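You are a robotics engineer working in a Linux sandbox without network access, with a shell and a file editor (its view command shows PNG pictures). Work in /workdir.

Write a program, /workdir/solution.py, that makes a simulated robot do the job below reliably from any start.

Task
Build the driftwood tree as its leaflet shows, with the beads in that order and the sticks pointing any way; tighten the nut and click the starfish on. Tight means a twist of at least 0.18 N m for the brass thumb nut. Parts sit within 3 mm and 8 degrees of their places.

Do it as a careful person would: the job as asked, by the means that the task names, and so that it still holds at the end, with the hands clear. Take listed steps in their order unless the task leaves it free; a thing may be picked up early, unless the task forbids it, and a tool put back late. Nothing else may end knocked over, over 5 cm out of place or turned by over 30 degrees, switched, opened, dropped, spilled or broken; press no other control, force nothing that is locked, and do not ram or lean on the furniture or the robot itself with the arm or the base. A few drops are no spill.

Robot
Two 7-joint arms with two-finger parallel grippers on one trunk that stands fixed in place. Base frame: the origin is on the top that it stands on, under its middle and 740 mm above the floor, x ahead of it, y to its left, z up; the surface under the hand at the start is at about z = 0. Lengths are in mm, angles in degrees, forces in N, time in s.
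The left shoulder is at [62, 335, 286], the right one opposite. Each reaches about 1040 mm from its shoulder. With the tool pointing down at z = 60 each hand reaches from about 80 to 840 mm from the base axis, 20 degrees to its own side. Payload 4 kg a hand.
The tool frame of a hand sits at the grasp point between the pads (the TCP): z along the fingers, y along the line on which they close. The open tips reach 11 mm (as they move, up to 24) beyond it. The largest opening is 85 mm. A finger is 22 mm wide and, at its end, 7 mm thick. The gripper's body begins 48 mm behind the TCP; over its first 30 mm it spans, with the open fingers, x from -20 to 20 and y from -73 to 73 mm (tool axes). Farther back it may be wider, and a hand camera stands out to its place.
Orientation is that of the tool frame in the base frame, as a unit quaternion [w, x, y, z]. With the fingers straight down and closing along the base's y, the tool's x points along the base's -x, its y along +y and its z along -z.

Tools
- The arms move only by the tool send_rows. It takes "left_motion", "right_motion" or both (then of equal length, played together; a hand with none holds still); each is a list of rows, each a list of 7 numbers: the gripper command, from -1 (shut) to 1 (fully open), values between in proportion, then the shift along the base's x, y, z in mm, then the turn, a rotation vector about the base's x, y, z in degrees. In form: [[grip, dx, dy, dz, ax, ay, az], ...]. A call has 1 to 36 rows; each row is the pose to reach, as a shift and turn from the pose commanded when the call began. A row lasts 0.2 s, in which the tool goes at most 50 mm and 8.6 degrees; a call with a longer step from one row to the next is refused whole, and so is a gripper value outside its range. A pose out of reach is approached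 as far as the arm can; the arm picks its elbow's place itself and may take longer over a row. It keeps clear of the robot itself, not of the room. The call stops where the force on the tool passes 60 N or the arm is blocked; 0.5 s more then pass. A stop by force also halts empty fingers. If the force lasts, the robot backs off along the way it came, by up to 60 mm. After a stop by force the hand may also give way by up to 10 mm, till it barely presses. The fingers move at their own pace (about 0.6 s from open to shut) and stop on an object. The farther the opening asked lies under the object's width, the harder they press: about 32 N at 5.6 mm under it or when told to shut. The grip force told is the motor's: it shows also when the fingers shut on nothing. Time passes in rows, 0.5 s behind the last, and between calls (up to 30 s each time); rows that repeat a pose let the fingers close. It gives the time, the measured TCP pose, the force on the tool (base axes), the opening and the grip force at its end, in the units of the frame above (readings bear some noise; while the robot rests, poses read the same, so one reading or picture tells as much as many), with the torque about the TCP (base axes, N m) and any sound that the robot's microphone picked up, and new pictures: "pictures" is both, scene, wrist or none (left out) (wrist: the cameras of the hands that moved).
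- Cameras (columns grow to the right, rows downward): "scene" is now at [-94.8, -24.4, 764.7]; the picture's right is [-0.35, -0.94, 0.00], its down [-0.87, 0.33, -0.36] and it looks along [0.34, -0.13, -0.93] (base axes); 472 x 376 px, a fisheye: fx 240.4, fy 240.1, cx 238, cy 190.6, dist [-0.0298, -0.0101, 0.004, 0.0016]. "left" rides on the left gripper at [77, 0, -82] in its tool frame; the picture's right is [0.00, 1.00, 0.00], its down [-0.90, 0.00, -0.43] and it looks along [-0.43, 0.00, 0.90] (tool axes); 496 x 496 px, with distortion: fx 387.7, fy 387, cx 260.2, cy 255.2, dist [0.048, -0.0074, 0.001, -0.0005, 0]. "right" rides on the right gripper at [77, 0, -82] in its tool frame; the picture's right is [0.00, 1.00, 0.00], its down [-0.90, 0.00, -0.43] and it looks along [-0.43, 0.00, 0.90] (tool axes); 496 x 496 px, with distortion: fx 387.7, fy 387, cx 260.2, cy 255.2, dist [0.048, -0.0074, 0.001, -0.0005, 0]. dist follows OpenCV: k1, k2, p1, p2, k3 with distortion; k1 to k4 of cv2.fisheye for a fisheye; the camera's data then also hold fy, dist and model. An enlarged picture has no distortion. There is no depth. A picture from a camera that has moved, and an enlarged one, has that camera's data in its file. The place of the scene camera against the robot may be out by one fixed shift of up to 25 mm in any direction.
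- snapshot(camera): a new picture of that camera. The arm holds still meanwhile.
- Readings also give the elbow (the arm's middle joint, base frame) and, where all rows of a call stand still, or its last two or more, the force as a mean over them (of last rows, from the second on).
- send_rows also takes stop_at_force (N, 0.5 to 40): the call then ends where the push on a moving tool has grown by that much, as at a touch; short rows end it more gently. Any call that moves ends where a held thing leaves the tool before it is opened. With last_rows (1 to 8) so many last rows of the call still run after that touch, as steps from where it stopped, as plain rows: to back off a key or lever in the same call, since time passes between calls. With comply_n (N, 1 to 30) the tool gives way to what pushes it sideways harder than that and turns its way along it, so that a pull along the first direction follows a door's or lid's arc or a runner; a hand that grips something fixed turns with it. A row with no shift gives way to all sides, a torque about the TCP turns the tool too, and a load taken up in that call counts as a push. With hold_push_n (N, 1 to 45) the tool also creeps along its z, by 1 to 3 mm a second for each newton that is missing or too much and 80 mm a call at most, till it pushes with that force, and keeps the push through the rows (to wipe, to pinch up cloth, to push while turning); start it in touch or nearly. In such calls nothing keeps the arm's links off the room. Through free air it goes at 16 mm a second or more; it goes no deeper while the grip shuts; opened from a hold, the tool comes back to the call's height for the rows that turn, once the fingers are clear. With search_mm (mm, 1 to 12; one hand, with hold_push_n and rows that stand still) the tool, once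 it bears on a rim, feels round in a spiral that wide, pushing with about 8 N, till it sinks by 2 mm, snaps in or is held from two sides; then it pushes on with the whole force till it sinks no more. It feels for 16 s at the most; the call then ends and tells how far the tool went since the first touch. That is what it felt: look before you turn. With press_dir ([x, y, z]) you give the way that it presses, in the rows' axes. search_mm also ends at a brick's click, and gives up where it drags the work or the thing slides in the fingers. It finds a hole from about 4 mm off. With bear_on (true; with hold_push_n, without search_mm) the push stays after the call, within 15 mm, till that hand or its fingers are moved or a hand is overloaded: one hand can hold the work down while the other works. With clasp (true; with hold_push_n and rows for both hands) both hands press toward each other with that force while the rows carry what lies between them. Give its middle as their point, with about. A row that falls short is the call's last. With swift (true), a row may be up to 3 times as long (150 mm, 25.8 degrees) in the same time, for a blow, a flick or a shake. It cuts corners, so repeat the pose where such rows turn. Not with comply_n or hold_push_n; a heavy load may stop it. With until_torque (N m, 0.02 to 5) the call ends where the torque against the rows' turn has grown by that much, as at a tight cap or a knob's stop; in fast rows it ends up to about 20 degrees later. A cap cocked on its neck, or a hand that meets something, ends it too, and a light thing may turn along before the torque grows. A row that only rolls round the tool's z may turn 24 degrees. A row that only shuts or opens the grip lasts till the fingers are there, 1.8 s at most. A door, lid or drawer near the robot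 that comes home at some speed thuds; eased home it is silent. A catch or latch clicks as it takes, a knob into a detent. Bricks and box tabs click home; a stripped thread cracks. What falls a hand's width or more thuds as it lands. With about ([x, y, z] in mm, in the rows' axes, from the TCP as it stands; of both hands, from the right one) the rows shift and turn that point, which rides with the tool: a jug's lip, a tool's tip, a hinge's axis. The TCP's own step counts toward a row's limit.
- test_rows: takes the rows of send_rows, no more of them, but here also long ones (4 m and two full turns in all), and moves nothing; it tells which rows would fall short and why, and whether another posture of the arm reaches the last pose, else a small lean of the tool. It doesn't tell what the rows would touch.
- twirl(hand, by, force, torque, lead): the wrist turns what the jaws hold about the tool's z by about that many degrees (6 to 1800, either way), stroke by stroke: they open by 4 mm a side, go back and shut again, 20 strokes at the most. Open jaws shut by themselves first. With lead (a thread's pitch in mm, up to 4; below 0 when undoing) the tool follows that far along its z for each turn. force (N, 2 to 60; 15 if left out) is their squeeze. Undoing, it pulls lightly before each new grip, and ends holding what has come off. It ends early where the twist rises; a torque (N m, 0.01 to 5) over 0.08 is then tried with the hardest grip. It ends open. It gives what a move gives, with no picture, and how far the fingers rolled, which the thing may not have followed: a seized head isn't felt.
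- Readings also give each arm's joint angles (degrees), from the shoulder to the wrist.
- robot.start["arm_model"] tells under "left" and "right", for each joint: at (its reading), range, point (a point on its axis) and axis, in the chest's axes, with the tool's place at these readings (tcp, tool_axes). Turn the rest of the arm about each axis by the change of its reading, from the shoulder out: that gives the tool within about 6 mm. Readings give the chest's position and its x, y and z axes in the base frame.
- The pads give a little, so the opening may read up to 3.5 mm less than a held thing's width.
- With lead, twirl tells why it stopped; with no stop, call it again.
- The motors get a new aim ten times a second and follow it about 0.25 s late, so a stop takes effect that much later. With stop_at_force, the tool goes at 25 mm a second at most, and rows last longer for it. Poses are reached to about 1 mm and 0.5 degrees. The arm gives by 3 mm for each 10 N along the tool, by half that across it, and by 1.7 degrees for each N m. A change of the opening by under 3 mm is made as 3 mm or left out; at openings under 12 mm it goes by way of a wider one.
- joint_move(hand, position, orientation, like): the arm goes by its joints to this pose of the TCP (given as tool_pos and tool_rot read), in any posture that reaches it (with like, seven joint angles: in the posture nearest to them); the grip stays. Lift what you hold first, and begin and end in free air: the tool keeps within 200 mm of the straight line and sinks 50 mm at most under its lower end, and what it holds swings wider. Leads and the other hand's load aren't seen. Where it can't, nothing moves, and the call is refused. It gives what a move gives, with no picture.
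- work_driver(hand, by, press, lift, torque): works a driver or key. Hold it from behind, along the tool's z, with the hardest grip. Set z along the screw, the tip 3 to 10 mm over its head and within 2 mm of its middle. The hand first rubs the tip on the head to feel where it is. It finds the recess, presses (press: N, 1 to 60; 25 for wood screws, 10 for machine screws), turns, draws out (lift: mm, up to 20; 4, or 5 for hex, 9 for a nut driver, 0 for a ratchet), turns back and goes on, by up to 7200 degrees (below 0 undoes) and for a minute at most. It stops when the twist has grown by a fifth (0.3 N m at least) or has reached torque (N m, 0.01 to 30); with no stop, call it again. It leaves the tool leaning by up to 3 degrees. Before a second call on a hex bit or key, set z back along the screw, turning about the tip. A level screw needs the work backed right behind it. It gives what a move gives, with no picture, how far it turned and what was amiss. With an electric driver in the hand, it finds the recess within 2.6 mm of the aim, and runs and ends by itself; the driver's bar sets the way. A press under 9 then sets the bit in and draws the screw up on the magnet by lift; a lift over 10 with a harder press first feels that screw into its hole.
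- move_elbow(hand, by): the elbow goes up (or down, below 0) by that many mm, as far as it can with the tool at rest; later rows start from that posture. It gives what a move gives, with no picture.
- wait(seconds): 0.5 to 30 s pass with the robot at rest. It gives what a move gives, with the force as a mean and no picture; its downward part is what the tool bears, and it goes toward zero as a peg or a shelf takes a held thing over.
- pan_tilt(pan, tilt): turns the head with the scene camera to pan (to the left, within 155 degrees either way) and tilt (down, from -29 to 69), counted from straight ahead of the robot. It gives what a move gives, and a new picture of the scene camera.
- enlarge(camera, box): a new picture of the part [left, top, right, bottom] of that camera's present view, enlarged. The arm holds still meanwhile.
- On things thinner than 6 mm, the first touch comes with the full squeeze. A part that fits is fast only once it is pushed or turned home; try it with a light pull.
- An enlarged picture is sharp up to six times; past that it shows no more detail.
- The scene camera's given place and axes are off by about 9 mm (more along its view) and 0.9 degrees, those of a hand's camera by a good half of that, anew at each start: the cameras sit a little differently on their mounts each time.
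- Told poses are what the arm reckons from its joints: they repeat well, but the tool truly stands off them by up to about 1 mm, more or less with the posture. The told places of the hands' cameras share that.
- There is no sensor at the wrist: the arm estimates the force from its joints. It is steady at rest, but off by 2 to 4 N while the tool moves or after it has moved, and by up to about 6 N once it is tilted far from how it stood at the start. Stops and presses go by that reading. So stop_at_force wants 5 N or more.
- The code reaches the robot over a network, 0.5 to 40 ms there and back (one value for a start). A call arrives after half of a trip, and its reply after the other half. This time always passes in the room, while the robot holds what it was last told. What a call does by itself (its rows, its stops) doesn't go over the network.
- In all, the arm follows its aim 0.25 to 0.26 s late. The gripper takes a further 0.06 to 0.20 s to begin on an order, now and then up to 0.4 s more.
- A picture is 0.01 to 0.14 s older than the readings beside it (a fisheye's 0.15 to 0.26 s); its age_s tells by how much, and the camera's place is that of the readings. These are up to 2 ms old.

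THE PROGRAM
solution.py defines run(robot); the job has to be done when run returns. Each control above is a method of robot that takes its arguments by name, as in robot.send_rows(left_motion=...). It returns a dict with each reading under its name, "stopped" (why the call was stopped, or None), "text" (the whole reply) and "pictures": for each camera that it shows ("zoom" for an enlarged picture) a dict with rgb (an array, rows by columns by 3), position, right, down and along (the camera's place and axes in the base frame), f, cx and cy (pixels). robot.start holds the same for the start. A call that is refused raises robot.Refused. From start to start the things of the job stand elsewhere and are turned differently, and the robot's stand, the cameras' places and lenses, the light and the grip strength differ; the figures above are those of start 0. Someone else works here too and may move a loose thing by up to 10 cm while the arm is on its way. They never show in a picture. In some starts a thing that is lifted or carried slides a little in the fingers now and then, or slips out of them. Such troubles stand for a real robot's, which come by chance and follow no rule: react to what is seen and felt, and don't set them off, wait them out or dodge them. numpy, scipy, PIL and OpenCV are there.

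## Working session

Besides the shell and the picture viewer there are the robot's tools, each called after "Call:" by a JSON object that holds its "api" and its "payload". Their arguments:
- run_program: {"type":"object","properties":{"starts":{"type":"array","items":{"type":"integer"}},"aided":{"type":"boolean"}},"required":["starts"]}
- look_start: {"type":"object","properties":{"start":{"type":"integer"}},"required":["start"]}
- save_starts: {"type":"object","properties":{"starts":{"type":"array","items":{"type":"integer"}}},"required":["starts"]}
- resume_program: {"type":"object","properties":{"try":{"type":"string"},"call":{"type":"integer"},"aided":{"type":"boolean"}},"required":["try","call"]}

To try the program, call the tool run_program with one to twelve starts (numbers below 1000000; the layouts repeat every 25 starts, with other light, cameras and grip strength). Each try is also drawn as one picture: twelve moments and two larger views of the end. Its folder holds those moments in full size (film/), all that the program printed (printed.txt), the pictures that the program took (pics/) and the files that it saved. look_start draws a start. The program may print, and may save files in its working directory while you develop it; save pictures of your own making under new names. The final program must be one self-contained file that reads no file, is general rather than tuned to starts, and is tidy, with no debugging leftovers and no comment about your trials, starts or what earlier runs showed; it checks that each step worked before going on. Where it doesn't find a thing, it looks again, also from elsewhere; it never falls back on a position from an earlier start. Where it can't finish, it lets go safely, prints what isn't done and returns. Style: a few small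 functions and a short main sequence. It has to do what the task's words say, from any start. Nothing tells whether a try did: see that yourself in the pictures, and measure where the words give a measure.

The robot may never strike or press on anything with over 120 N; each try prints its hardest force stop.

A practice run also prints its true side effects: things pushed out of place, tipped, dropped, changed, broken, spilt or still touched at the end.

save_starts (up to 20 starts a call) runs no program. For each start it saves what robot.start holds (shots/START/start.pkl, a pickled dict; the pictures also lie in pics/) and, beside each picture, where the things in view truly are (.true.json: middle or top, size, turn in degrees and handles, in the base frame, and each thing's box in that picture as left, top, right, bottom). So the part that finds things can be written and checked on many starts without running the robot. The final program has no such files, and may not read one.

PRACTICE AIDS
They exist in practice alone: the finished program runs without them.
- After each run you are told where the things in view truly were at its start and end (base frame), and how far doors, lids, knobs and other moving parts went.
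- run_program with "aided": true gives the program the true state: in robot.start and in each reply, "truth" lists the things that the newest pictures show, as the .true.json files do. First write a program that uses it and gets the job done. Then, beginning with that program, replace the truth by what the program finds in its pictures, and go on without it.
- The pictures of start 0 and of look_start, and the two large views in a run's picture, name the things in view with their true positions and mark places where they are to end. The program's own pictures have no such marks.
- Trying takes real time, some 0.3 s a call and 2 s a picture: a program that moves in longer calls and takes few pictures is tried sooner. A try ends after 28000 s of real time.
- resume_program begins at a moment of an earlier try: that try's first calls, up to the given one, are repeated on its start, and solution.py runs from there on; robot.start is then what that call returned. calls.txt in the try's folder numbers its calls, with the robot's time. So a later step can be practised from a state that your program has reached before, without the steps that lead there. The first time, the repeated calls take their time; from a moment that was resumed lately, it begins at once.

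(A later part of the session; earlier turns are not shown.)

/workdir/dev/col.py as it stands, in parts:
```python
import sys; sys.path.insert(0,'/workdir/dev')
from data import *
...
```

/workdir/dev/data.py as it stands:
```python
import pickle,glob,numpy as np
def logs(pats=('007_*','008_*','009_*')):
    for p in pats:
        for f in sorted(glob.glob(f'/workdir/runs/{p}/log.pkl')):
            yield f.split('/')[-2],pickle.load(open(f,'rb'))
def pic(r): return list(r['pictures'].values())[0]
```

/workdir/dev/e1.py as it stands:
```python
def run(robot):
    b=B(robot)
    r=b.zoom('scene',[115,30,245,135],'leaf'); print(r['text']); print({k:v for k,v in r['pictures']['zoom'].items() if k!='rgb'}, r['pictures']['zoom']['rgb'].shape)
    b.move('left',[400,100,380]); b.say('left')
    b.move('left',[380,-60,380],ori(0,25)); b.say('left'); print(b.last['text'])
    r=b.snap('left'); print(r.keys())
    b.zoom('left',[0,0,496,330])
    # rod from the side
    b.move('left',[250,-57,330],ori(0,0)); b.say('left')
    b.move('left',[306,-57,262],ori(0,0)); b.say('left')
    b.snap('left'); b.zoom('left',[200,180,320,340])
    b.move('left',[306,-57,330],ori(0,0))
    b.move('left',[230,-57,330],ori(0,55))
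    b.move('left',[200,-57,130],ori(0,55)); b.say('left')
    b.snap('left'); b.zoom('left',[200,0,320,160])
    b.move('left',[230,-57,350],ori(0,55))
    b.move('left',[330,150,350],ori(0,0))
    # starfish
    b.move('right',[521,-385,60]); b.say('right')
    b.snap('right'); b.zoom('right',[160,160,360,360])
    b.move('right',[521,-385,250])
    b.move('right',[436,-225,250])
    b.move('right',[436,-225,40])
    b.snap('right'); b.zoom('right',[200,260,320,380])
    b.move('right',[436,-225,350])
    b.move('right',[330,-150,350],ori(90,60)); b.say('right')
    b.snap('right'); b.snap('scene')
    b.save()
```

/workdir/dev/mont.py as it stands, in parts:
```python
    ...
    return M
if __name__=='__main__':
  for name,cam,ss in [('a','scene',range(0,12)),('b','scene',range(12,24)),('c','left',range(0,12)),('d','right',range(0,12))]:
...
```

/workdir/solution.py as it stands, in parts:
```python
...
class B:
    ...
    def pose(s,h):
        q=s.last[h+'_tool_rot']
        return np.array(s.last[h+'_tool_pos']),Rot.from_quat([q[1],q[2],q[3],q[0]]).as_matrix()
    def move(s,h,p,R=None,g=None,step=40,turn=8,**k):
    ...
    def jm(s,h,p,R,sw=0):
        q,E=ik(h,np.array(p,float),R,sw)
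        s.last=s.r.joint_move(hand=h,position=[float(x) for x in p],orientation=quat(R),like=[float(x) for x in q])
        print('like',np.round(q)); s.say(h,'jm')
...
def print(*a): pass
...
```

```bash
cd /workdir; mkdir -p dev/src
cat > dev/src/a_head.py <<'E'
"""Builds the driftwood tree: sticks and beads down the rod, the nut tight, the starfish on top.

Lengths are in mm, angles in degrees, places in the base frame. A heading is the level direction
in which the hand camera stands off the fingers; a tilt leans the fingers that way.
"""
from collections import namedtuple

import cv2
import numpy as np
from scipy import ndimage
from scipy.optimize import least_squares
from scipy.spatial.transform import Rotation

# The kit. A tint is [log(red / green), log(blue / green)], less that of the table top.
Part = namedtuple("Part", "name tint length width height")
WOOD, PAGE, BRASS, CORAL = (0.24, -0.19), (0.18, -0.13), (0.43, -1.14), (0.70, -0.59)
STICKS = [Part(name + " stick", WOOD, length, 28, 16) for name, length in (
    ("longest", 225), ("long", 196), ("longish", 166),
    ("shortish", 133), ("short", 106), ("shortest", 75))]
BEADS = [Part(name + " bead", tint, 24, 24, 12) for name, tint in (
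    ("green", (-0.41, -0.43)), ("blue", (-0.30, 0.44)), ("white", (0.13, -0.11)),
    ("brown", (0.64, -0.47)), ("teal", (-0.61, -0.08)))]
NUT = Part("nut", BRASS, 27, 27, 11)
STAR = Part("starfish", CORAL, 70, 53, 24)
FOOT_SIDE, FOOT_TOP, COLLAR_TOP, ROD_TOP, ROD_RADIUS = 125, 28, 44, 227, 3
LEAFLET_WIDTH, LEAFLET_DEPTH, LEAFLET_TOP = 420, 193, 265

UP = np.array([0.0, 0.0, 1.0])
Place = namedtuple("Place", "xy heading")


class Setback(Exception):
    """A step did not work out; it may when tried again."""


# ---------------------------------------------------------------- geometry

def turn(axis, angle):
    return Rotation.from_euler(axis, angle, degrees=True).as_matrix()


def attitude(heading, tilt):
    """The tool's axes at a heading and a tilt from straight down."""
    return turn("z", heading) @ turn("y", -tilt) @ np.diag([1.0, -1.0, -1.0])


def unit(heading):
    angle = np.radians(heading)
    return np.stack([np.cos(angle), np.sin(angle)], axis=-1)


def bearing(vector):
    return float(np.degrees(np.arctan2(vector[1], vector[0])))


def wrap(angle, period=360):
    return (angle + period / 2) % period - period / 2


def at_height(xy, z):
    return np.array([xy[0], xy[1], z], float)


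def apart(a, b):
    return np.linalg.norm(np.asarray(a) - np.asarray(b), axis=-1)


def corners(xy, heading, length, width):
    along, across = unit(heading) * length / 2, unit(heading + 90) * width / 2
    return xy + np.array([along + across, along - across, -along - across, -along + across])


def finger_reach(opening):
    """How far the finger tips stand out beyond the TCP."""
    return np.sqrt(57 ** 2 - (opening / 2 - 6) ** 2) - 33

E
cat > dev/src/b_view.py <<'E'

# ---------------------------------------------------------------- pictures

def log_colours(rgb):
    """Per pixel: log(red / green), log(blue / green) and log brightness."""
    logs = np.log(cv2.GaussianBlur(rgb.astype(np.float32), (0, 0), 0.6) + 4)
    return np.dstack([logs[..., 0] - logs[..., 1], logs[..., 2] - logs[..., 1], logs.mean(axis=2)])


def table_tint(pictures):
    """The table's colour in one camera's pictures: it is the bluest large area."""
    tints = np.concatenate([log_colours(p["rgb"])[::4, ::4, :2].reshape(-1, 2) for p in pictures])
    blueness = tints[:, 1] - tints[:, 0]
    tint = np.median(tints[blueness > np.percentile(blueness, 80)], axis=0)
    for _ in range(3):
        tint = np.median(tints[apart(tints, tint) < 0.07], axis=0)
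    return tint


class View:
    """A hand camera's picture with the tool's pose; mount is the camera's shift and turn."""

    def __init__(self, picture, pose, opening, tint=(0, 0), mount=np.zeros(6)):
        self.picture, self.pose, self.opening = picture, pose, opening
        self.adjust(tint, mount)

    def adjust(self, tint, mount):
        told = np.column_stack([self.picture[k] for k in ("right", "down", "along")])
        self.origin = self.picture["position"] + told @ mount[:3]
        self.axes = told @ Rotation.from_rotvec(mount[3:], degrees=True).as_matrix()
        self.tint = np.float32([*tint, 0])
        return self

    def pixel(self, points):
        camera, local = self.picture, (points - self.origin) @ self.axes
        depth = np.maximum(local[..., 2], 1)
        x, y = np.clip(local[..., 0] / depth, -1.2, 1.2), np.clip(local[..., 1] / depth, -1.2, 1.2)
        k1, k2, p1, p2 = camera.get("dist", np.zeros(4))[:4]
        r2 = x * x + y * y
        gain = 1 + k1 * r2 + k2 * r2 * r2 + 2 * p1 * y + 2 * p2 * x
        return np.stack([camera["cx"] + camera["f"] * (x * gain + p2 * r2),
                         camera["cy"] + camera.get("fy", camera["f"]) * (y * gain + p1 * r2)], axis=-1)

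    def slide(self, point, z):
        """The point at height z on the line of sight through the given one."""
        return self.origin + (point - self.origin) * (z - self.origin[2]) / (point[2] - self.origin[2])

    def behind_fingers(self, points):
        position, axes = self.pose
        eye, rays = (self.origin - position) @ axes, (points - self.origin) @ axes
        hidden = False
        for face in (12, -12):
            hit = eye + rays * ((face - eye[0]) / np.minimum(rays[..., :1], -1e-3))
            hidden |= (hit[..., 2] < finger_reach(self.opening) + 4) & (abs(hit[..., 1]) > self.opening / 2 - 2)
        return hidden

    def colours(self, points):
        """Tint and brightness at a grid of points; NaN where the picture does not reach."""
        pixels = self.pixel(points).astype(np.float32)
        return cv2.remap(log_colours(self.picture["rgb"]) - self.tint, pixels, None, cv2.INTER_LINEAR,
                         borderValue=(np.nan,) * 3)


class Patch:
    """What a view shows of a level square, as if from straight above; rows run along x."""

    def __init__(self, view, centre, half, step, fingers=False):
        ticks = np.arange(-half, half + step / 2, step)
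        self.view, self.step, self.z = view, step, centre[2]
        self.corner = centre[:2] + ticks[0]
        points = np.stack(np.meshgrid(ticks, ticks, [0], indexing="ij"), axis=-1)[:, :, 0] + centre
        colours = view.colours(points)
        self.seen = np.isfinite(colours[..., 0]) & (fingers | ~view.behind_fingers(points))
        colours[~self.seen] = np.nan
        self.tint, self.light = colours[..., :2], colours[..., 2]

    def like(self, tint, tolerance):
        return apart(self.tint, tint) < tolerance

    def xy(self, cell):
        return self.corner + self.step * np.asarray(cell, float)

    def sample(self, layer, xy):
        cells = np.clip(np.rint((xy - self.corner) / self.step).astype(int), 0, len(layer) - 1)
        return layer[cells[..., 0], cells[..., 1]]

    def smooth(self, layer, sigma):
        return cv2.GaussianBlur(np.float32(layer), (0, 0), sigma / self.step)

    def offsets(self, half):
        """The level offsets of the cells of a template."""
        count = int(half / self.step)
        return np.moveaxis(np.mgrid[-count:count + 1, -count:count + 1], 0, -1) * self.step

    def peak(self, score):
        """Where a score is highest, to a fraction of a cell, and its value there."""
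        row, column = np.unravel_index(np.argmax(score[1:-1, 1:-1]), np.subtract(score.shape, 2))
        near = score[row:row + 3, column:column + 3]
        nudge = [(a - c) / min(2 * (a - 2 * b + c), -1e-9) for a, b, c in (near[:, 1], near[1])]
        return self.xy(np.array([row, column]) + 1 + np.clip(nudge, -1, 1)), float(near[1, 1])


def template_score(layer, inside, outside):
    """At each cell: the layer's mean under one mask less its mean under the other."""
    kernel = inside / inside.sum() - outside / outside.sum()
    return cv2.filter2D(np.float32(layer), -1, np.float32(kernel), borderType=cv2.BORDER_REPLICATE)

E
cat > dev/src/c_find.py <<'E'

# ---------------------------------------------------------------- finding the parts

RING = unit(np.arange(0, 360, 30))


def dark_spots(patch):
    """Middles of spots of a hole's size that are darker than nearly all their rim."""
    light = patch.smooth(np.nan_to_num(patch.light), 1.2)
    rim = np.sort([ndimage.shift(light, -7.5 * way / patch.step, order=0) for way in RING], axis=0)
    contrast = np.where(patch.smooth(patch.seen, 2) > 0.98, rim[2] - light, 0)
    peaks = (contrast > 0.3) & (contrast == ndimage.maximum_filter(contrast, int(9 / patch.step)))
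    for cell in np.argwhere(peaks):
        around = patch.xy(cell) + patch.offsets(5.5)
        shade = patch.sample(light, around)
        weight = np.clip((shade.min() + np.median(shade[0])) / 2 - shade, 0, 0.15) + 1e-9
        yield (around * weight[..., None]).sum(axis=(0, 1)) / weight.sum()


def measure_stick(patch, hole):
    """Heading and length of the wood round a hole; no length where its ends are not in sight."""
    wood, steps = patch.like(WOOD, 0.14), np.arange(8, 130.0)
    headings = np.arange(0, 360, 3)
    rays = hole + unit(headings)[:, None] * steps[:, None]
    on_wood = ndimage.binary_closing(patch.sample(wood, rays), np.ones((1, 4)), border_value=1)
    runs = np.cumprod(on_wood, axis=1).sum(axis=1)
    spans = runs + np.roll(runs, len(runs) // 2) + 2 * steps[0]
    best = int(np.argmax(ndimage.gaussian_filter1d(spans.astype(float), 1, mode="wrap")))
    body = np.vstack([ray[:run] for ray, run in zip(rays, runs)]) - hole
    body = body[abs(body @ unit(headings[best] + 90)) < 20]
    if spans[best] < 55 or not 20 < spans[(best + len(runs) // 4) % len(runs)] < 42:
        return None
    heading = bearing(np.linalg.eigh(body.T @ body)[1][:, 1])
    ends = hole + np.outer([1, -1], unit(heading)) * (spans[best] / 2 + 8)
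    even = abs(2 * (runs[best] + steps[0]) - spans[best]) < 16
    return heading, spans[best] if even and patch.sample(patch.seen, ends).all() else None


def name_part(patch, hole):
    """The parts that a hole may belong to, and the heading."""
    rim, beyond = patch.sample(patch.tint, hole + 7.5 * RING), patch.sample(patch.tint, hole + 19 * RING)
    tint, table = np.nanmedian(rim, axis=0), (apart(beyond, (0, 0)) < 0.12).sum()
    if (apart(rim, tint) < 0.2).sum() < 9 or table < 3:
        return [], 0
    stick = measure_stick(patch, hole) if apart(tint, WOOD) < 0.08 else None
    if stick:
        return [s for s in STICKS if stick[1] is None or abs(s.length - stick[1]) < 13], stick[0]
    part = min(BEADS + [NUT], key=lambda p: apart(p.tint, tint))
    sure = apart(part.tint, tint) < 0.05 + 0.17 * np.hypot(*part.tint)
    return [part] if sure and (apart(beyond, tint) < 0.07).sum() <= 3 else [], 0


def find_star(patch):
    """The starfish's middle and the heading from there to its socket, if it is in sight."""
    labels, count = ndimage.label(ndimage.binary_fill_holes(patch.like(CORAL, 0.3)))
    brass = patch.xy(np.argwhere(patch.tint[..., 1] - 0.6 * patch.tint[..., 0] < -0.95)) if count else []
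    for label in 1 + np.flatnonzero(abs(np.bincount(labels.ravel())[1:] * patch.step ** 2 - 1000) < 350):
        cells = patch.xy(np.argwhere(labels == label))
        middle = cells.mean(axis=0)
        spokes, socket = (cells - middle) @ [1, 1j], brass[abs(apart(brass, middle) - 28) < 12]
        arms = (spokes ** 5 / np.maximum(abs(spokes), 1) ** 3).sum() / (abs(spokes) ** 2).sum()
        if abs(arms) > 0.2 and len(socket) * patch.step ** 2 > 40:
            rough = bearing(np.median(socket, axis=0) - middle)
            return middle, rough + wrap(np.degrees(np.angle(arms)) / 5 + 180 - rough, 72)
    return None


def find_parts(view, xy, half, step):
    """What lies on the table round xy: a list of (parts that it may be, place)."""
    patch, finds = Patch(view, at_height(xy, 12), half, step), []
    for hole in dark_spots(patch):
        parts, heading = name_part(patch, hole)
        if parts:
            finds.append((parts, Place(view.slide(at_height(hole, patch.z), parts[0].height - 1)[:2], heading)))
    star = find_star(patch)
    return finds + ([([STAR], Place(*star))] if star else [])


def find_rod_tip(view, xy, half):
    """The middle of the rod's top near xy, or None: the round end of a brass bar of its width."""
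    patch = Patch(view, at_height(xy, ROD_TOP - 1), half, 0.15 if half < 25 else 0.4)
    brassy = np.nan_to_num(np.clip((-patch.tint[..., 1] - 0.3) / 0.3, 0, 1))
    tail = view.slide(at_height(xy, ROD_TOP - 13), patch.z)[:2] - xy
    offsets = patch.offsets(12)
    along = offsets @ tail / (tail @ tail)
    off_axis = apart(offsets, np.clip(along, 0, 1)[..., None] * tail)
    edge, ahead = np.clip((ROD_RADIUS - off_axis) / patch.step + 0.5, 0, 1), along < 1
    rough, score = patch.peak(template_score(brassy, edge * ahead, (1 - edge) * ahead * (off_axis < 5)))
    return rough if score > 0.5 else None

E
cat > dev/t_find.py <<'E'
import sys,glob; sys.path.insert(0,'/workdir/dev')
from data import *
exec(''.join(open(f).read() for f in sorted(glob.glob('/workdir/dev/src/[abc]_*.py'))))
def pose(st,h):
    q=st[h+'_tool_rot']; return np.array(st[h+'_tool_pos']),Rotation.from_quat([*q[1:],q[0]]).as_matrix()
def tname(n): return n.replace(' driftwood','').replace(' sea glass','').replace('brass thumb ','').replace(' topper','')
if __name__=='__main__':
  import time
  for name,L in logs():
    T={tname(k):v for k,v in L[-1][1].items()}
    got={};bad=[];t0=time.time()
    for h in('left','right'):
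        S=[(r,st) for t,r,st in L if t=='survey' and h in r['pictures']]
        tint=table_tint([pic(r) for r,_ in S])
        for r,st in S:
            v=View(pic(r),pose(st,h),85,tint)
            for parts,pl in find_parts(v,v.origin[:2],400,1.25):
                if len(parts)>1: 
                    if min(apart(pl.xy,T[p.name]['centre'][:2]) for p in parts)>20: bad.append(('stick?',pl.xy.round()))
                    continue
                n=parts[0].name; e=apart(pl.xy,T[n]['centre'][:2]) if n in T else 999
                if e>22: bad.append((n,pl.xy.round()))
                else: got.setdefault(n,[]).append((e,wrap(pl.heading-T[n]['yaw']-(90 if n=='starfish' else 0),360 if n=='starfish' else 180) if 'st' in n else 0))
    miss=[p.name for p in STICKS+BEADS+[NUT,STAR] if p.name not in got]
    print(name,'miss',miss,'bad',bad,'min n',min(len(v) for v in got.values()),'emax %.1f'%max(e for k,v in got.items() for e,_ in v if k!='starfish'),'yaw %.1f'%max(abs(a) for k,v in got.items() for _,a in v if k!='starfish'),'star',np.round([a for _,a in got.get('starfish',[])]),'%.1fs'%(time.time()-t0))
E
python3 dev/t_find.py
```

```text
007_start1 miss [] bad [('stick?', array([209., 105.])), ('white bead', array([405.,  67.])), ('white bead', array([ 447., -188.])), ('stick?', array([218., 101.])), ('stick?', array([226.,  -3.])), ('white bead', array([300., 333.])), ('green bead', array([337., 514.])), ('green bead', array([344., 510.])), ('green bead', array([434., 513.])), ('white bead', array([ 273., -124.])), ('white bead', array([ 277., -154.])), ('white bead', array([ 278., -213.])), ('white bead', array([ 277., -172.])), ('white bead', array([410.,  71.])), ('white bead', array([ 272., -113.])), ('white bead', array([ 278., -278.])), ('white bead', array([ 278.,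 -223.])), ('white bead', array([ 278., -171.])), ('white bead', array([409.,  77.])), ('white bead', array([ 454., -168.])), ('stick?', array([117.,   5.])), ('white bead', array([132., 114.])), ('white bead', array([159., 183.])), ('stick?', array([222., 116.])), ('white bead', array([405.,  76.])), ('white bead', array([122., -16.]))] min n 1 emax 15.0 yaw 3.7 star [ 1. -0.  2.  3. -3. -1. -0. -6.] 1.8s
008_start100 miss [] bad [('green bead', array([343., 416.])), ('green bead', array([350., 431.])), ('green bead', array([431., 421.])), ('green bead', array([439., 416.])), ('green bead', array([450., 421.])), ('green bead', array([339., 423.])), ('stick?', array([257.,  -5.])), ('white bead', array([329.,   6.])), ('green bead', array([338., 423.])), ('green bead', array([354., 417.])), ('green bead', array([434., 423.])), ('green bead', array([446., 435.])), ('stick?', array([302.,   9.])), ('white bead', array([466.,  19.])), ('white bead', array([ 318., -265.])), ('white bead', array([470.,  17.])), ('white bead', array([-61., -16.])), ('white bead', array([349., 201.])), ('stick?', array([ 363., -113.])), ('stick?', array([345.,  16.])), ('white bead', array([469.,  17.]))] min n 2 emax 8.1 yaw 4.2 star [-2. -1.] 1.7s
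008_start102 miss [] bad [('green bead', array([438., 469.])), ('green bead', array([458., 470.])), ('white bead', array([554., 208.])), ('white bead', array([183., 122.])), ('white bead', array([321., 272.])), ('white bead', array([353., 272.])), ('white bead', array([393., -42.])), ('white bead', array([522., 218.])), ('white bead', array([536., 214.])), ('white bead', array([545., 210.])), ('white bead', array([575., 203.])), ('white bead', array([599., 200.])), ('stick?', array([243., -16.])), ('white bead', array([344.,  32.])), ('white bead', array([399., -43.])), ('white bead', array([512., 219.])), ('white bead', array([527., 215.])), ('white bead', array([538., 211.])), ('white bead', array([543., 210.])), ('stick?', array([578., 201.])), ('stick?', array([585., 200.])), ('stick?', array([593., 199.])), ('green bead', array([344., 469.])), ('green bead', array([362., 469.])), ('white bead', array([397., -48.])), ('green bead', array([439., 470.])), ('green bead', array([452., 481.])), ('white bead', array([ 287., -254.])), ('white bead', array([ 308., -319.])), ('white bead', array([335.,  52.])), ('white bead', array([ 284., -249.])), ('white bead', array([ 307., -317.])), ('white bead', array([335., -92.])), ('white bead', array([427., 257.])), ('white bead', array([503., 230.])), ('white bead', array([524., 224.])), ('white bead', array([556., 214.])), ('white bead', array([606., 210.])), ('white bead', array([146., -86.])), ('white bead', array([178., 128.])), ('white bead', array([345.,  46.])), ('white bead', array([400., -30.])), ('white bead', array([425., 257.])), ('white bead', array([472.,  55.])), ('white bead', array([143., -89.])), ('stick?', array([310.,  57.])), ('stick?', array([337.,  41.])), ('white bead', array([343.,  52.]))] min n 2 emax 9.6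 yaw 3.2 star [-3. -2.  1. -1.  1.  2.] 1.8s
008_start103 miss [] bad [('stick?', array([324.,   6.])), ('green bead', array([360., 430.])), ('green bead', array([361., 414.])), ('green bead', array([364., 420.])), ('green bead', array([435., 418.])), ('green bead', array([439., 419.])), ('green bead', array([454., 431.])), ('green bead', array([456., 414.])), ('stick?', array([283.,  -1.])), ('white bead', array([ 378., -123.])), ('white bead', array([ 267., -182.])), ('green bead', array([346., 419.])), ('stick?', array([ 382., -100.])), ('green bead', array([343., 421.])), ('green bead', array([438., 421.])), ('white bead', array([451., 276.])), ('green bead', array([450., 432.])), ('white bead', array([ 274., -203.])), ('white bead', array([ 276., -228.])), ('stick?', array([ 368., -114.])), ('white bead', array([ 271., -196.])), ('white bead', array([ 273., -269.])), ('white bead', array([ 275., -210.])), ('white bead', array([ 274., -204.])), ('white bead', array([73.,  5.])), ('stick?', array([366.,   2.])), ('stick?', array([ 377., -119.])), ('white bead', array([ 344., -124.])), ('stick?', array([364.,   8.])), ('stick?', array([ 375., -112.]))] min n 1 emax 14.0 yaw 8.0 star [ 2.  4. -0.  1.  3.  2.] 1.8s
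008_start104 miss [] bad [('stick?', array([309.,  11.])), ('stick?', array([310.,  13.])), ('white bead', array([ 320., -181.])), ('stick?', array([-49., 208.])), ('stick?', array([-48., 193.])), ('stick?', array([ 380., -109.])), ('white bead', array([418., -35.])), ('green bead', array([338., 513.])), ('green bead', array([348., 516.])), ('white bead', array([361.,  16.])), ('white bead', array([416., -39.])), ('green bead', array([441., 515.])), ('white bead', array([ 240., -217.])), ('white bead', array([303.,  42.])), ('stick?', array([ 393., -110.])), ('stick?', array([319.,  21.])), ('stick?', array([404.,   7.])), ('stick?', array([403.,  11.])), ('white bead', array([421., -18.]))] min n 2 emax 12.4 yaw 3.4 star [-1. -2.  1.  1. -1.  1.] 1.7s
008_start105 miss [] bad [('white bead', array([210., 380.])), ('stick?', array([288., -82.])), ('stick?', array([293.,   6.])), ('stick?', array([-56., 196.])), ('stick?', array([-55., 210.])), ('stick?', array([299.,   3.])), ('green bead', array([346., 516.])), ('green bead', array([429., 512.])), ('green bead', array([442., 515.])), ('white bead', array([ 246., -235.])), ('white bead', array([292.,  32.])), ('white bead', array([298.,  21.])), ('white bead', array([ 244., -229.])), ('white bead', array([ 258., -385.])), ('stick?', array([295.,  12.])), ('white bead', array([-47., -19.])), ('stick?', array([295.,  12.])), ('white bead', array([356., 116.])), ('stick?', array([ 381., -115.])), ('white bead', array([392., 174.])), ('white bead', array([ 242., -236.])), ('stick?', array([297.,  11.]))] min n 2 emax 13.7 yaw 5.0 star [-1. -3. -4. -3. -2.] 1.6s
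008_start106 miss [] bad [('green bead', array([338., 422.])), ('green bead', array([343., 423.])), ('green bead', array([359., 434.])), ('green bead', array([440., 425.])), ('green bead', array([441., 431.])), ('green bead', array([456., 435.])), ('white bead', array([257., 218.])), ('white bead', array([ 336., -243.])), ('green bead', array([338., 426.])), ('green bead', array([348., 431.])), ('stick?', array([ 388., -159.])), ('green bead', array([348., 426.])), ('green bead', array([365., 420.])), ('white bead', array([367., -55.])), ('stick?', array([381., -58.])), ('green bead', array([446., 427.])), ('green bead', array([458., 439.])), ('green bead', array([462., 421.])), ('white bead', array([ 333., -277.])), ('white bead', array([ 336., -264.])), ('white bead', array([ 456., -122.])), ('stick?', array([277., -54.])), ('white bead', array([ 324., -248.])), ('white bead', array([-55., -24.])), ('white bead', array([249., 205.])), ('stick?', array([280., -55.])), ('white bead', array([333.,  24.])), ('stick?', array([ 368., -181.])), ('white bead', array([428., -95.])), ('white bead', array([ 431., -104.])), ('white bead', array([ 432., -109.])), ('white bead', array([462.,  44.])), ('white bead', array([336.,  19.])), ('stick?', array([365., -62.])), ('stick?', array([ 368., -179.])), ('white bead', array([429., -98.])), ('white bead', array([ 430., -102.])), ('white bead', array([461.,  37.]))] min n 2 emax 12.4 yaw 4.6 star [ 2. -0. -1. -3.] 1.9s
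008_start107 miss [] bad [('white bead', array([212., -32.])), ('stick?', array([302.,  53.])), ('white bead', array([ 318., -157.])), ('stick?', array([-60., 208.])), ('stick?', array([-61., 193.])), ('white bead', array([311., 315.])), ('stick?', array([362., -73.])), ('stick?', array([374., -87.])), ('white bead', array([405.,  -1.])), ('stick?', array([279., -13.])), ('green bead', array([340., 518.])), ('green bead', array([357., 517.])), ('green bead', array([435., 519.])), ('green bead', array([440., 514.])), ('white bead', array([ 316., -135.])), ('stick?', array([368., -68.])), ('white bead', array([ 315., -129.])), ('white bead', array([ 317., -141.])), ('white bead', array([373., 150.])), ('stick?', array([360.,  51.])), ('stick?', array([375., -72.])), ('white bead', array([407.,  15.])), ('white bead', array([ 183., -138.])), ('stick?', array([360.,  58.])), ('stick?', array([393.,  54.]))] min n 2 emax 12.7 yaw 3.2 star [ 3.  4. -1.  2.  0. -2.] 1.7s
008_start108 miss [] bad [('green bead', array([359., 428.])), ('green bead', array([362., 417.])), ('green bead', array([440., 419.])), ('green bead', array([448., 414.])), ('green bead', array([457., 428.])), ('white bead', array([ 274., -189.])), ('stick?', array([ 321., -127.])), ('green bead', array([355., 417.])), ('shortish stick', array([320., -14.])), ('green bead', array([349., 419.])), ('stick?', array([350., -34.])), ('green bead', array([361., 430.])), ('green bead', array([445., 419.])), ('green bead', array([457., 430.])), ('white bead', array([ 282., -367.])), ('stick?', array([308., -12.])), ('white bead', array([421., -82.])), ('white bead', array([ 286., -193.])), ('white bead', array([-50., -25.])), ('stick?', array([265.,  13.])), ('white bead', array([268., 151.])), ('white bead', array([285.,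  21.])), ('stick?', array([ 304., -134.])), ('stick?', array([343., -22.]))] min n 2 emax 15.6 yaw 3.0 star [ 1. -2.] 1.7s
008_start109 miss [] bad [('stick?', array([382., -37.])), ('stick?', array([285.,  69.])), ('nut', array([ 334., -194.])), ('stick?', array([380., -55.])), ('stick?', array([-58., 215.])), ('stick?', array([-56., 200.])), ('stick?', array([371., -44.])), ('green bead', array([344., 527.])), ('white bead', array([362.,  69.])), ('stick?', array([385., -58.])), ('stick?', array([370., -46.])), ('stick?', array([379., -50.])), ('stick?', array([379.,  40.])), ('stick?', array([391.,  42.])), ('white bead', array([165., -73.])), ('white bead', array([388.,  51.]))] min n 2 emax 13.5 yaw 2.9 star [-1. -3.  3.  1. -1.  1.] 2.0s
008_start111 miss [] bad [('green bead', array([349., 416.])), ('green bead', array([355., 432.])), ('green bead', array([357., 415.])), ('green bead', array([436., 421.])), ('green bead', array([443., 415.])), ('white bead', array([160.,  73.])), ('white bead', array([167.,  73.])), ('white bead', array([273., -54.])), ('white bead', array([380., 189.])), ('stick?', array([154., -17.])), ('white bead', array([ 221., -190.])), ('stick?', array([236.,  -7.])), ('green bead', array([342., 419.])), ('green bead', array([358., 413.])), ('green bead', array([437., 419.])), ('green bead', array([442., 416.])), ('white bead', array([ 229., -196.])), ('white bead', array([351., -84.])), ('white bead', array([266.,  -7.])), ('white bead', array([273., -52.])), ('white bead', array([ 276., -119.])), ('white bead', array([380., 197.])), ('white bead', array([166.,  77.])), ('stick?', array([ 269., -121.])), ('white bead', array([383., 197.])), ('white bead', array([ 199., -129.])), ('stick?', array([214.,  -0.])), ('stick?', array([246.,   7.])),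 ('stick?', array([ 270., -113.])), ('white bead', array([356., -85.]))] min n 2 emax 14.3 yaw 3.2 star [-2. -2. -3. -4.] 1.8s
009_start113 miss [] bad [('stick?', array([350., -20.])), ('stick?', array([-63., 213.])), ('stick?', array([-63., 199.])), ('stick?', array([338., -23.])), ('green bead', array([355., 523.])), ('white bead', array([384., -61.])), ('white bead', array([357., -90.])), ('white bead', array([368., -27.])), ('white bead', array([373.,  -9.])), ('white bead', array([393., -80.])), ('white bead', array([395., -78.])), ('white bead', array([125.,  -2.])), ('white bead', array([126.,   0.])), ('stick?', array([330.,  97.])), ('stick?', array([364., -24.])), ('white bead', array([124.,   1.])), ('white bead', array([ 220., -109.])), ('white bead', array([331., -29.])), ('white bead', array([392., -79.]))] min n 1 emax 20.5 yaw 2.4 star [-2. -2.  3.  0.  1.  3.] 1.7s
009_start114 miss [] bad [('green bead', array([309., 482.])), ('green bead', array([313., 469.])), ('white bead', array([369.,  -3.])), ('green bead', array([398., 468.])), ('green bead', array([407., 481.])), ('stick?', array([247., -40.])), ('stick?', array([331.,  71.])), ('white bead', array([358.,  49.])), ('stick?', array([237.,  48.])), ('stick?', array([279., -64.])), ('green bead', array([299., 458.])), ('stick?', array([336.,  70.])), ('white bead', array([354., 310.])), ('stick?', array([236.,  44.])), ('green bead', array([296., 472.])), ('green bead', array([312., 466.])), ('green bead', array([392., 472.])), ('white bead', array([367., -42.])), ('stick?', array([229.,  49.])), ('stick?', array([354., -43.])), ('white bead', array([406., 146.])), ('white bead', array([ 134., -133.])), ('white bead', array([ 137., -131.])), ('white bead', array([307., -63.]))] min n 1 emax 7.0 yaw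 3.6 star [ 0.  1. -1. -2. -3.] 1.6s
009_start115 miss [] bad [('green bead', array([336., 473.])), ('green bead', array([346., 466.])), ('green bead', array([352., 482.])), ('short stick', array([388., -24.])), ('stick?', array([401., -19.])), ('green bead', array([433., 472.])), ('green bead', array([441., 467.])), ('green bead', array([453., 472.])), ('white bead', array([285., -85.])), ('white bead', array([288., -43.])), ('stick?', array([327., -32.])), ('stick?', array([ 380., -144.])), ('stick?', array([-64., 180.])), ('stick?', array([-64., 169.])), ('green bead', array([339., 471.])), ('green bead', array([342., 478.])), ('green bead', array([358., 470.])), ('white bead', array([428., -26.])), ('green bead', array([436., 470.])), ('stick?', array([330., -16.])), ('white bead', array([350.,  14.])), ('white bead', array([486.,  59.])), ('white bead', array([ 254., -209.])), ('white bead', array([ 275., -141.])), ('white bead', array([291., -80.])), ('stick?', array([331., -22.])), ('stick?', array([ 440., -135.])), ('white bead', array([487.,  57.])), ('white bead', array([261., 207.])), ('stick?', array([ 445., -134.])), ('white bead', array([490.,  59.])), ('stick?', array([336., -16.])), ('white bead', array([ 392., -144.])), ('white bead', array([433.,   3.])), ('white bead', array([440.,  18.])), ('white bead', array([445.,  27.])), ('white bead', array([450.,  37.])), ('white bead', array([482.,  54.])), ('white bead', array([488.,  58.]))] min n 2 emax 8.9 yaw 3.9 star [-0.  2. -1.  0.  2.  1.] 1.9s
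009_start116 miss [] bad [('green bead', array([349., 333.])), ('green bead', array([351., 318.])), ('green bead', array([432., 323.])), ('green bead', array([433., 330.])), ('green bead', array([450., 318.])), ('green bead', array([452., 322.])), ('white bead', array([467., -57.])), ('white bead', array([-65.,  21.])), ('green bead', array([350., 323.])), ('green bead', array([432., 323.])), ('green bead', array([447., 322.])), ('green bead', array([340., 322.])), ('green bead', array([357., 315.])), ('green bead', array([439., 322.])), ('green bead', array([451., 333.])), ('stick?', array([ 241., -338.])), ('white bead', array([ 472., -123.])), ('white bead', array([407., 117.])), ('stick?', array([ 144., -223.])), ('white bead', array([400., 118.])), ('white bead', array([ 471., -121.])), ('stick?', array([ 143., -218.])), ('stick?', array([ 245., -337.])), ('white bead', array([ 469., -124.]))] min n 1 emax 8.0 yaw 3.5 star [-1.  1.  2. -3. -1.  1. -1.] 1.5s
009_start118 miss [] bad [('white bead', array([484., -21.])), ('white bead', array([261., 109.])), ('stick?', array([481., -12.])), ('white bead', array([571., 301.])), ('stick?', array([-61., 205.])), ('stick?', array([-56., 192.])), ('stick?', array([-54., 207.])), ('white bead', array([320., 219.])), ('white bead', array([421.,  52.])), ('white bead', array([554., 301.])), ('green bead', array([431., 519.])), ('stick?', array([443., -58.])), ('green bead', array([447., 519.])), ('white bead', array([491., -20.])), ('white bead', array([ 295., -166.])), ('stick?', array([356.,  26.])), ('stick?', array([402.,  43.])), ('stick?', array([406.,  53.])), ('white bead', array([436., -74.])), ('stick?', array([474.,  -8.])), ('stick?', array([358.,  22.])), ('stick?', array([477., -12.])), ('white bead', array([567.,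 297.])), ('white bead', array([-49., -24.])), ('white bead', array([256., 105.])), ('white bead', array([413.,  53.])), ('white bead', array([ 108., -271.])), ('white bead', array([313., -32.])), ('white bead', array([412.,  57.])), ('white bead', array([ 452., -190.]))] min n 1 emax 10.0 yaw 5.8 star [-1.  0. -2. -1. -3.] 1.9s
009_start119 miss [] bad [('stick?', array([316.,   3.])), ('green bead', array([344., 409.])), ('green bead', array([360., 419.])), ('green bead', array([438., 410.])), ('green bead', array([446., 404.])), ('green bead', array([454., 419.])), ('stick?', array([316.,   7.])), ('stick?', array([ 336., -112.])), ('white bead', array([619., 135.])), ('white bead', array([-48.,  14.])), ('green bead', array([332., 403.])), ('stick?', array([ 339., -113.])), ('green bead', array([345., 395.])), ('nut', array([ 354., -225.])), ('green bead', array([424., 402.])), ('green bead', array([438., 395.])), ('green bead', array([441., 402.])), ('white bead', array([612., 138.])), ('stick?', array([272., -19.])), ('white bead', array([312.,  18.])), ('green bead', array([342., 411.])), ('green bead', array([356., 422.])), ('green bead', array([438., 411.])), ('white bead', array([ 210., -277.])), ('stick?', array([ 277., -131.])), ('white bead', array([ 291., -146.])), ('stick?', array([311.,  19.])), ('white bead', array([ 318., -130.])), ('white bead', array([ 213., -271.])), ('stick?', array([246., -38.])), ('stick?', array([313.,  18.])), ('white bead', array([624., 146.])), ('stick?', array([ 282., -130.])), ('stick?', array([317.,  21.])), ('white bead', array([238., -24.])), ('white bead', array([ 289., -145.])), ('stick?', array([316.,   4.])), ('white bead', array([444., -72.]))] min n 1 emax 9.3 yaw 4.0 star [ 4.  2. -0.  2.  0. -2.] 1.7s
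009_start120 miss [] bad [('white bead', array([353., 320.])), ('white bead', array([366.,  60.])), ('white bead', array([236., 208.])), ('stick?', array([293.,  49.])), ('stick?', array([309., -66.])), ('stick?', array([-55., 207.])), ('stick?', array([-53., 193.])), ('white bead', array([289., -41.])), ('stick?', array([293.,  48.])), ('white bead', array([346., 315.])), ('stick?', array([392.,  48.])), ('stick?', array([292.,  49.])), ('green bead', array([341., 507.])), ('green bead', array([352., 504.])), ('white bead', array([361.,  61.])), ('white bead', array([385.,  57.])), ('green bead', array([434., 504.])), ('white bead', array([354., -76.])), ('white bead', array([416., -69.])), ('white bead', array([292., -42.])), ('stick?', array([297.,  48.])), ('stick?', array([313.,  39.])), ('stick?', array([400., -67.])), ('white bead', array([406., 140.])), ('white bead', array([-50., -26.])), ('white bead', array([214., 201.])), ('white bead', array([227., 202.])), ('white bead', array([297., -41.])), ('stick?', array([300.,  49.])), ('white bead', array([399., 138.])), ('stick?', array([405., -66.])), ('stick?', array([301.,  49.])), ('white bead', array([ 350., -210.]))] min n 3 emax 13.1 yaw 3.4 star [-5.  1. -1. -2. -1.] 1.9s
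009_start121 miss [] bad [('green bead', array([354., 439.])), ('white bead', array([373., -30.])), ('green bead', array([435., 429.])), ('green bead', array([439., 417.])), ('green bead', array([451., 424.])), ('white bead', array([ 499., -111.])), ('green bead', array([333., 430.])), ('white bead', array([ 418., -153.])), ('stick?', array([ 417., -129.])), ('white bead', array([421., -58.])), ('green bead', array([343., 430.])), ('stick?', array([346., -28.])), ('green bead', array([360., 424.])), ('green bead', array([440., 429.])), ('green bead', array([452., 441.])), ('white bead', array([ 261., -312.])), ('white bead', array([481.,  18.])), ('stick?', array([296., -38.])), ('stick?', array([301., -37.])), ('stick?', array([355., -37.])), ('stick?', array([387., -30.])), ('white bead', array([398.,  47.])), ('stick?', array([ 406., -148.])), ('white bead', array([480.,  16.]))] min n 2 emax 11.3 yaw 4.2 star [ 1. -2. -1.] 1.7s
009_start122 miss [] bad [('green bead', array([307., 518.])), ('white bead', array([189.,  37.])), ('white bead', array([243., 386.])), ('white bead', array([ 233., -175.])), ('stick?', array([237.,  74.])), ('stick?', array([319., -37.])), ('stick?', array([335., -49.])), ('stick?', array([337., -28.])), ('white bead', array([345.,  42.])), ('green bead', array([297., 524.])), ('green bead', array([298., 532.])), ('stick?', array([336., -32.])), ('stick?', array([ 226., -174.])), ('white bead', array([ 233., -213.])), ('white bead', array([ 233., -207.])), ('white bead', array([334., -47.])), ('stick?', array([336.,  51.])), ('white bead', array([339.,  17.])), ('white bead', array([178.,  25.])), ('white bead', array([ 223., -163.])), ('stick?', array([ 227., -171.])), ('white bead', array([ 234., -201.])), ('white bead', array([ 235., -222.])),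 ('stick?', array([322., -48.])), ('white bead', array([ 87., 109.])), ('white bead', array([209., 129.])), ('stick?', array([285.,  72.])), ('white bead', array([305., 131.])), ('stick?', array([317.,  76.])), ('stick?', array([328., -44.])), ('white bead', array([338.,  49.])), ('white bead', array([351., 135.])), ('white bead', array([216., -40.])), ('white bead', array([254., -48.])), ('white bead', array([336.,  55.]))] min n 1 emax 8.8 yaw 2.6 star [-2. -3.  2.  0. -0.  2.] 2.0s
009_start123 miss [] bad [('stick?', array([218., 160.])), ('white bead', array([434., 273.])), ('stick?', array([-54., 190.])), ('stick?', array([-53., 204.])), ('white bead', array([131., 159.])), ('stick?', array([221., 160.])), ('green bead', array([343., 515.])), ('green bead', array([436., 516.])), ('stick?', array([219., 163.]))] min n 2 emax 6.1 yaw 3.8 star [-1. -4.  2.  1. -1.  1.] 1.5s
009_start124 miss [] bad [('green bead', array([328., 524.])), ('white bead', array([398., -40.])), ('white bead', array([255., 290.])), ('white bead', array([396., -32.])), ('white bead', array([406., 135.])), ('white bead', array([260., 292.])), ('white bead', array([395.,  63.])), ('stick?', array([403.,  -8.])), ('green bead', array([333., 525.])), ('white bead', array([409., -38.])), ('green bead', array([420., 522.])), ('green bead', array([430., 526.])), ('white bead', array([335., -56.])), ('stick?', array([390.,  58.])), ('stick?', array([400., -32.])), ('stick?', array([365.,  80.])), ('stick?', array([401., -31.])), ('white bead', array([411., 125.])), ('white bead', array([264., 273.])), ('stick?', array([364.,  80.])), ('stick?', array([400., -31.])), ('white bead', array([404., 123.])), ('white bead', array([ 221., -130.])), ('white bead', array([ 289., -210.])), ('white bead', array([329.,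 -59.])), ('stick?', array([333.,  68.])), ('white bead', array([389.,  59.]))] min n 2 emax 14.9 yaw 5.2 star [ 2. -0.  0.  3. -3.] 1.9s
```

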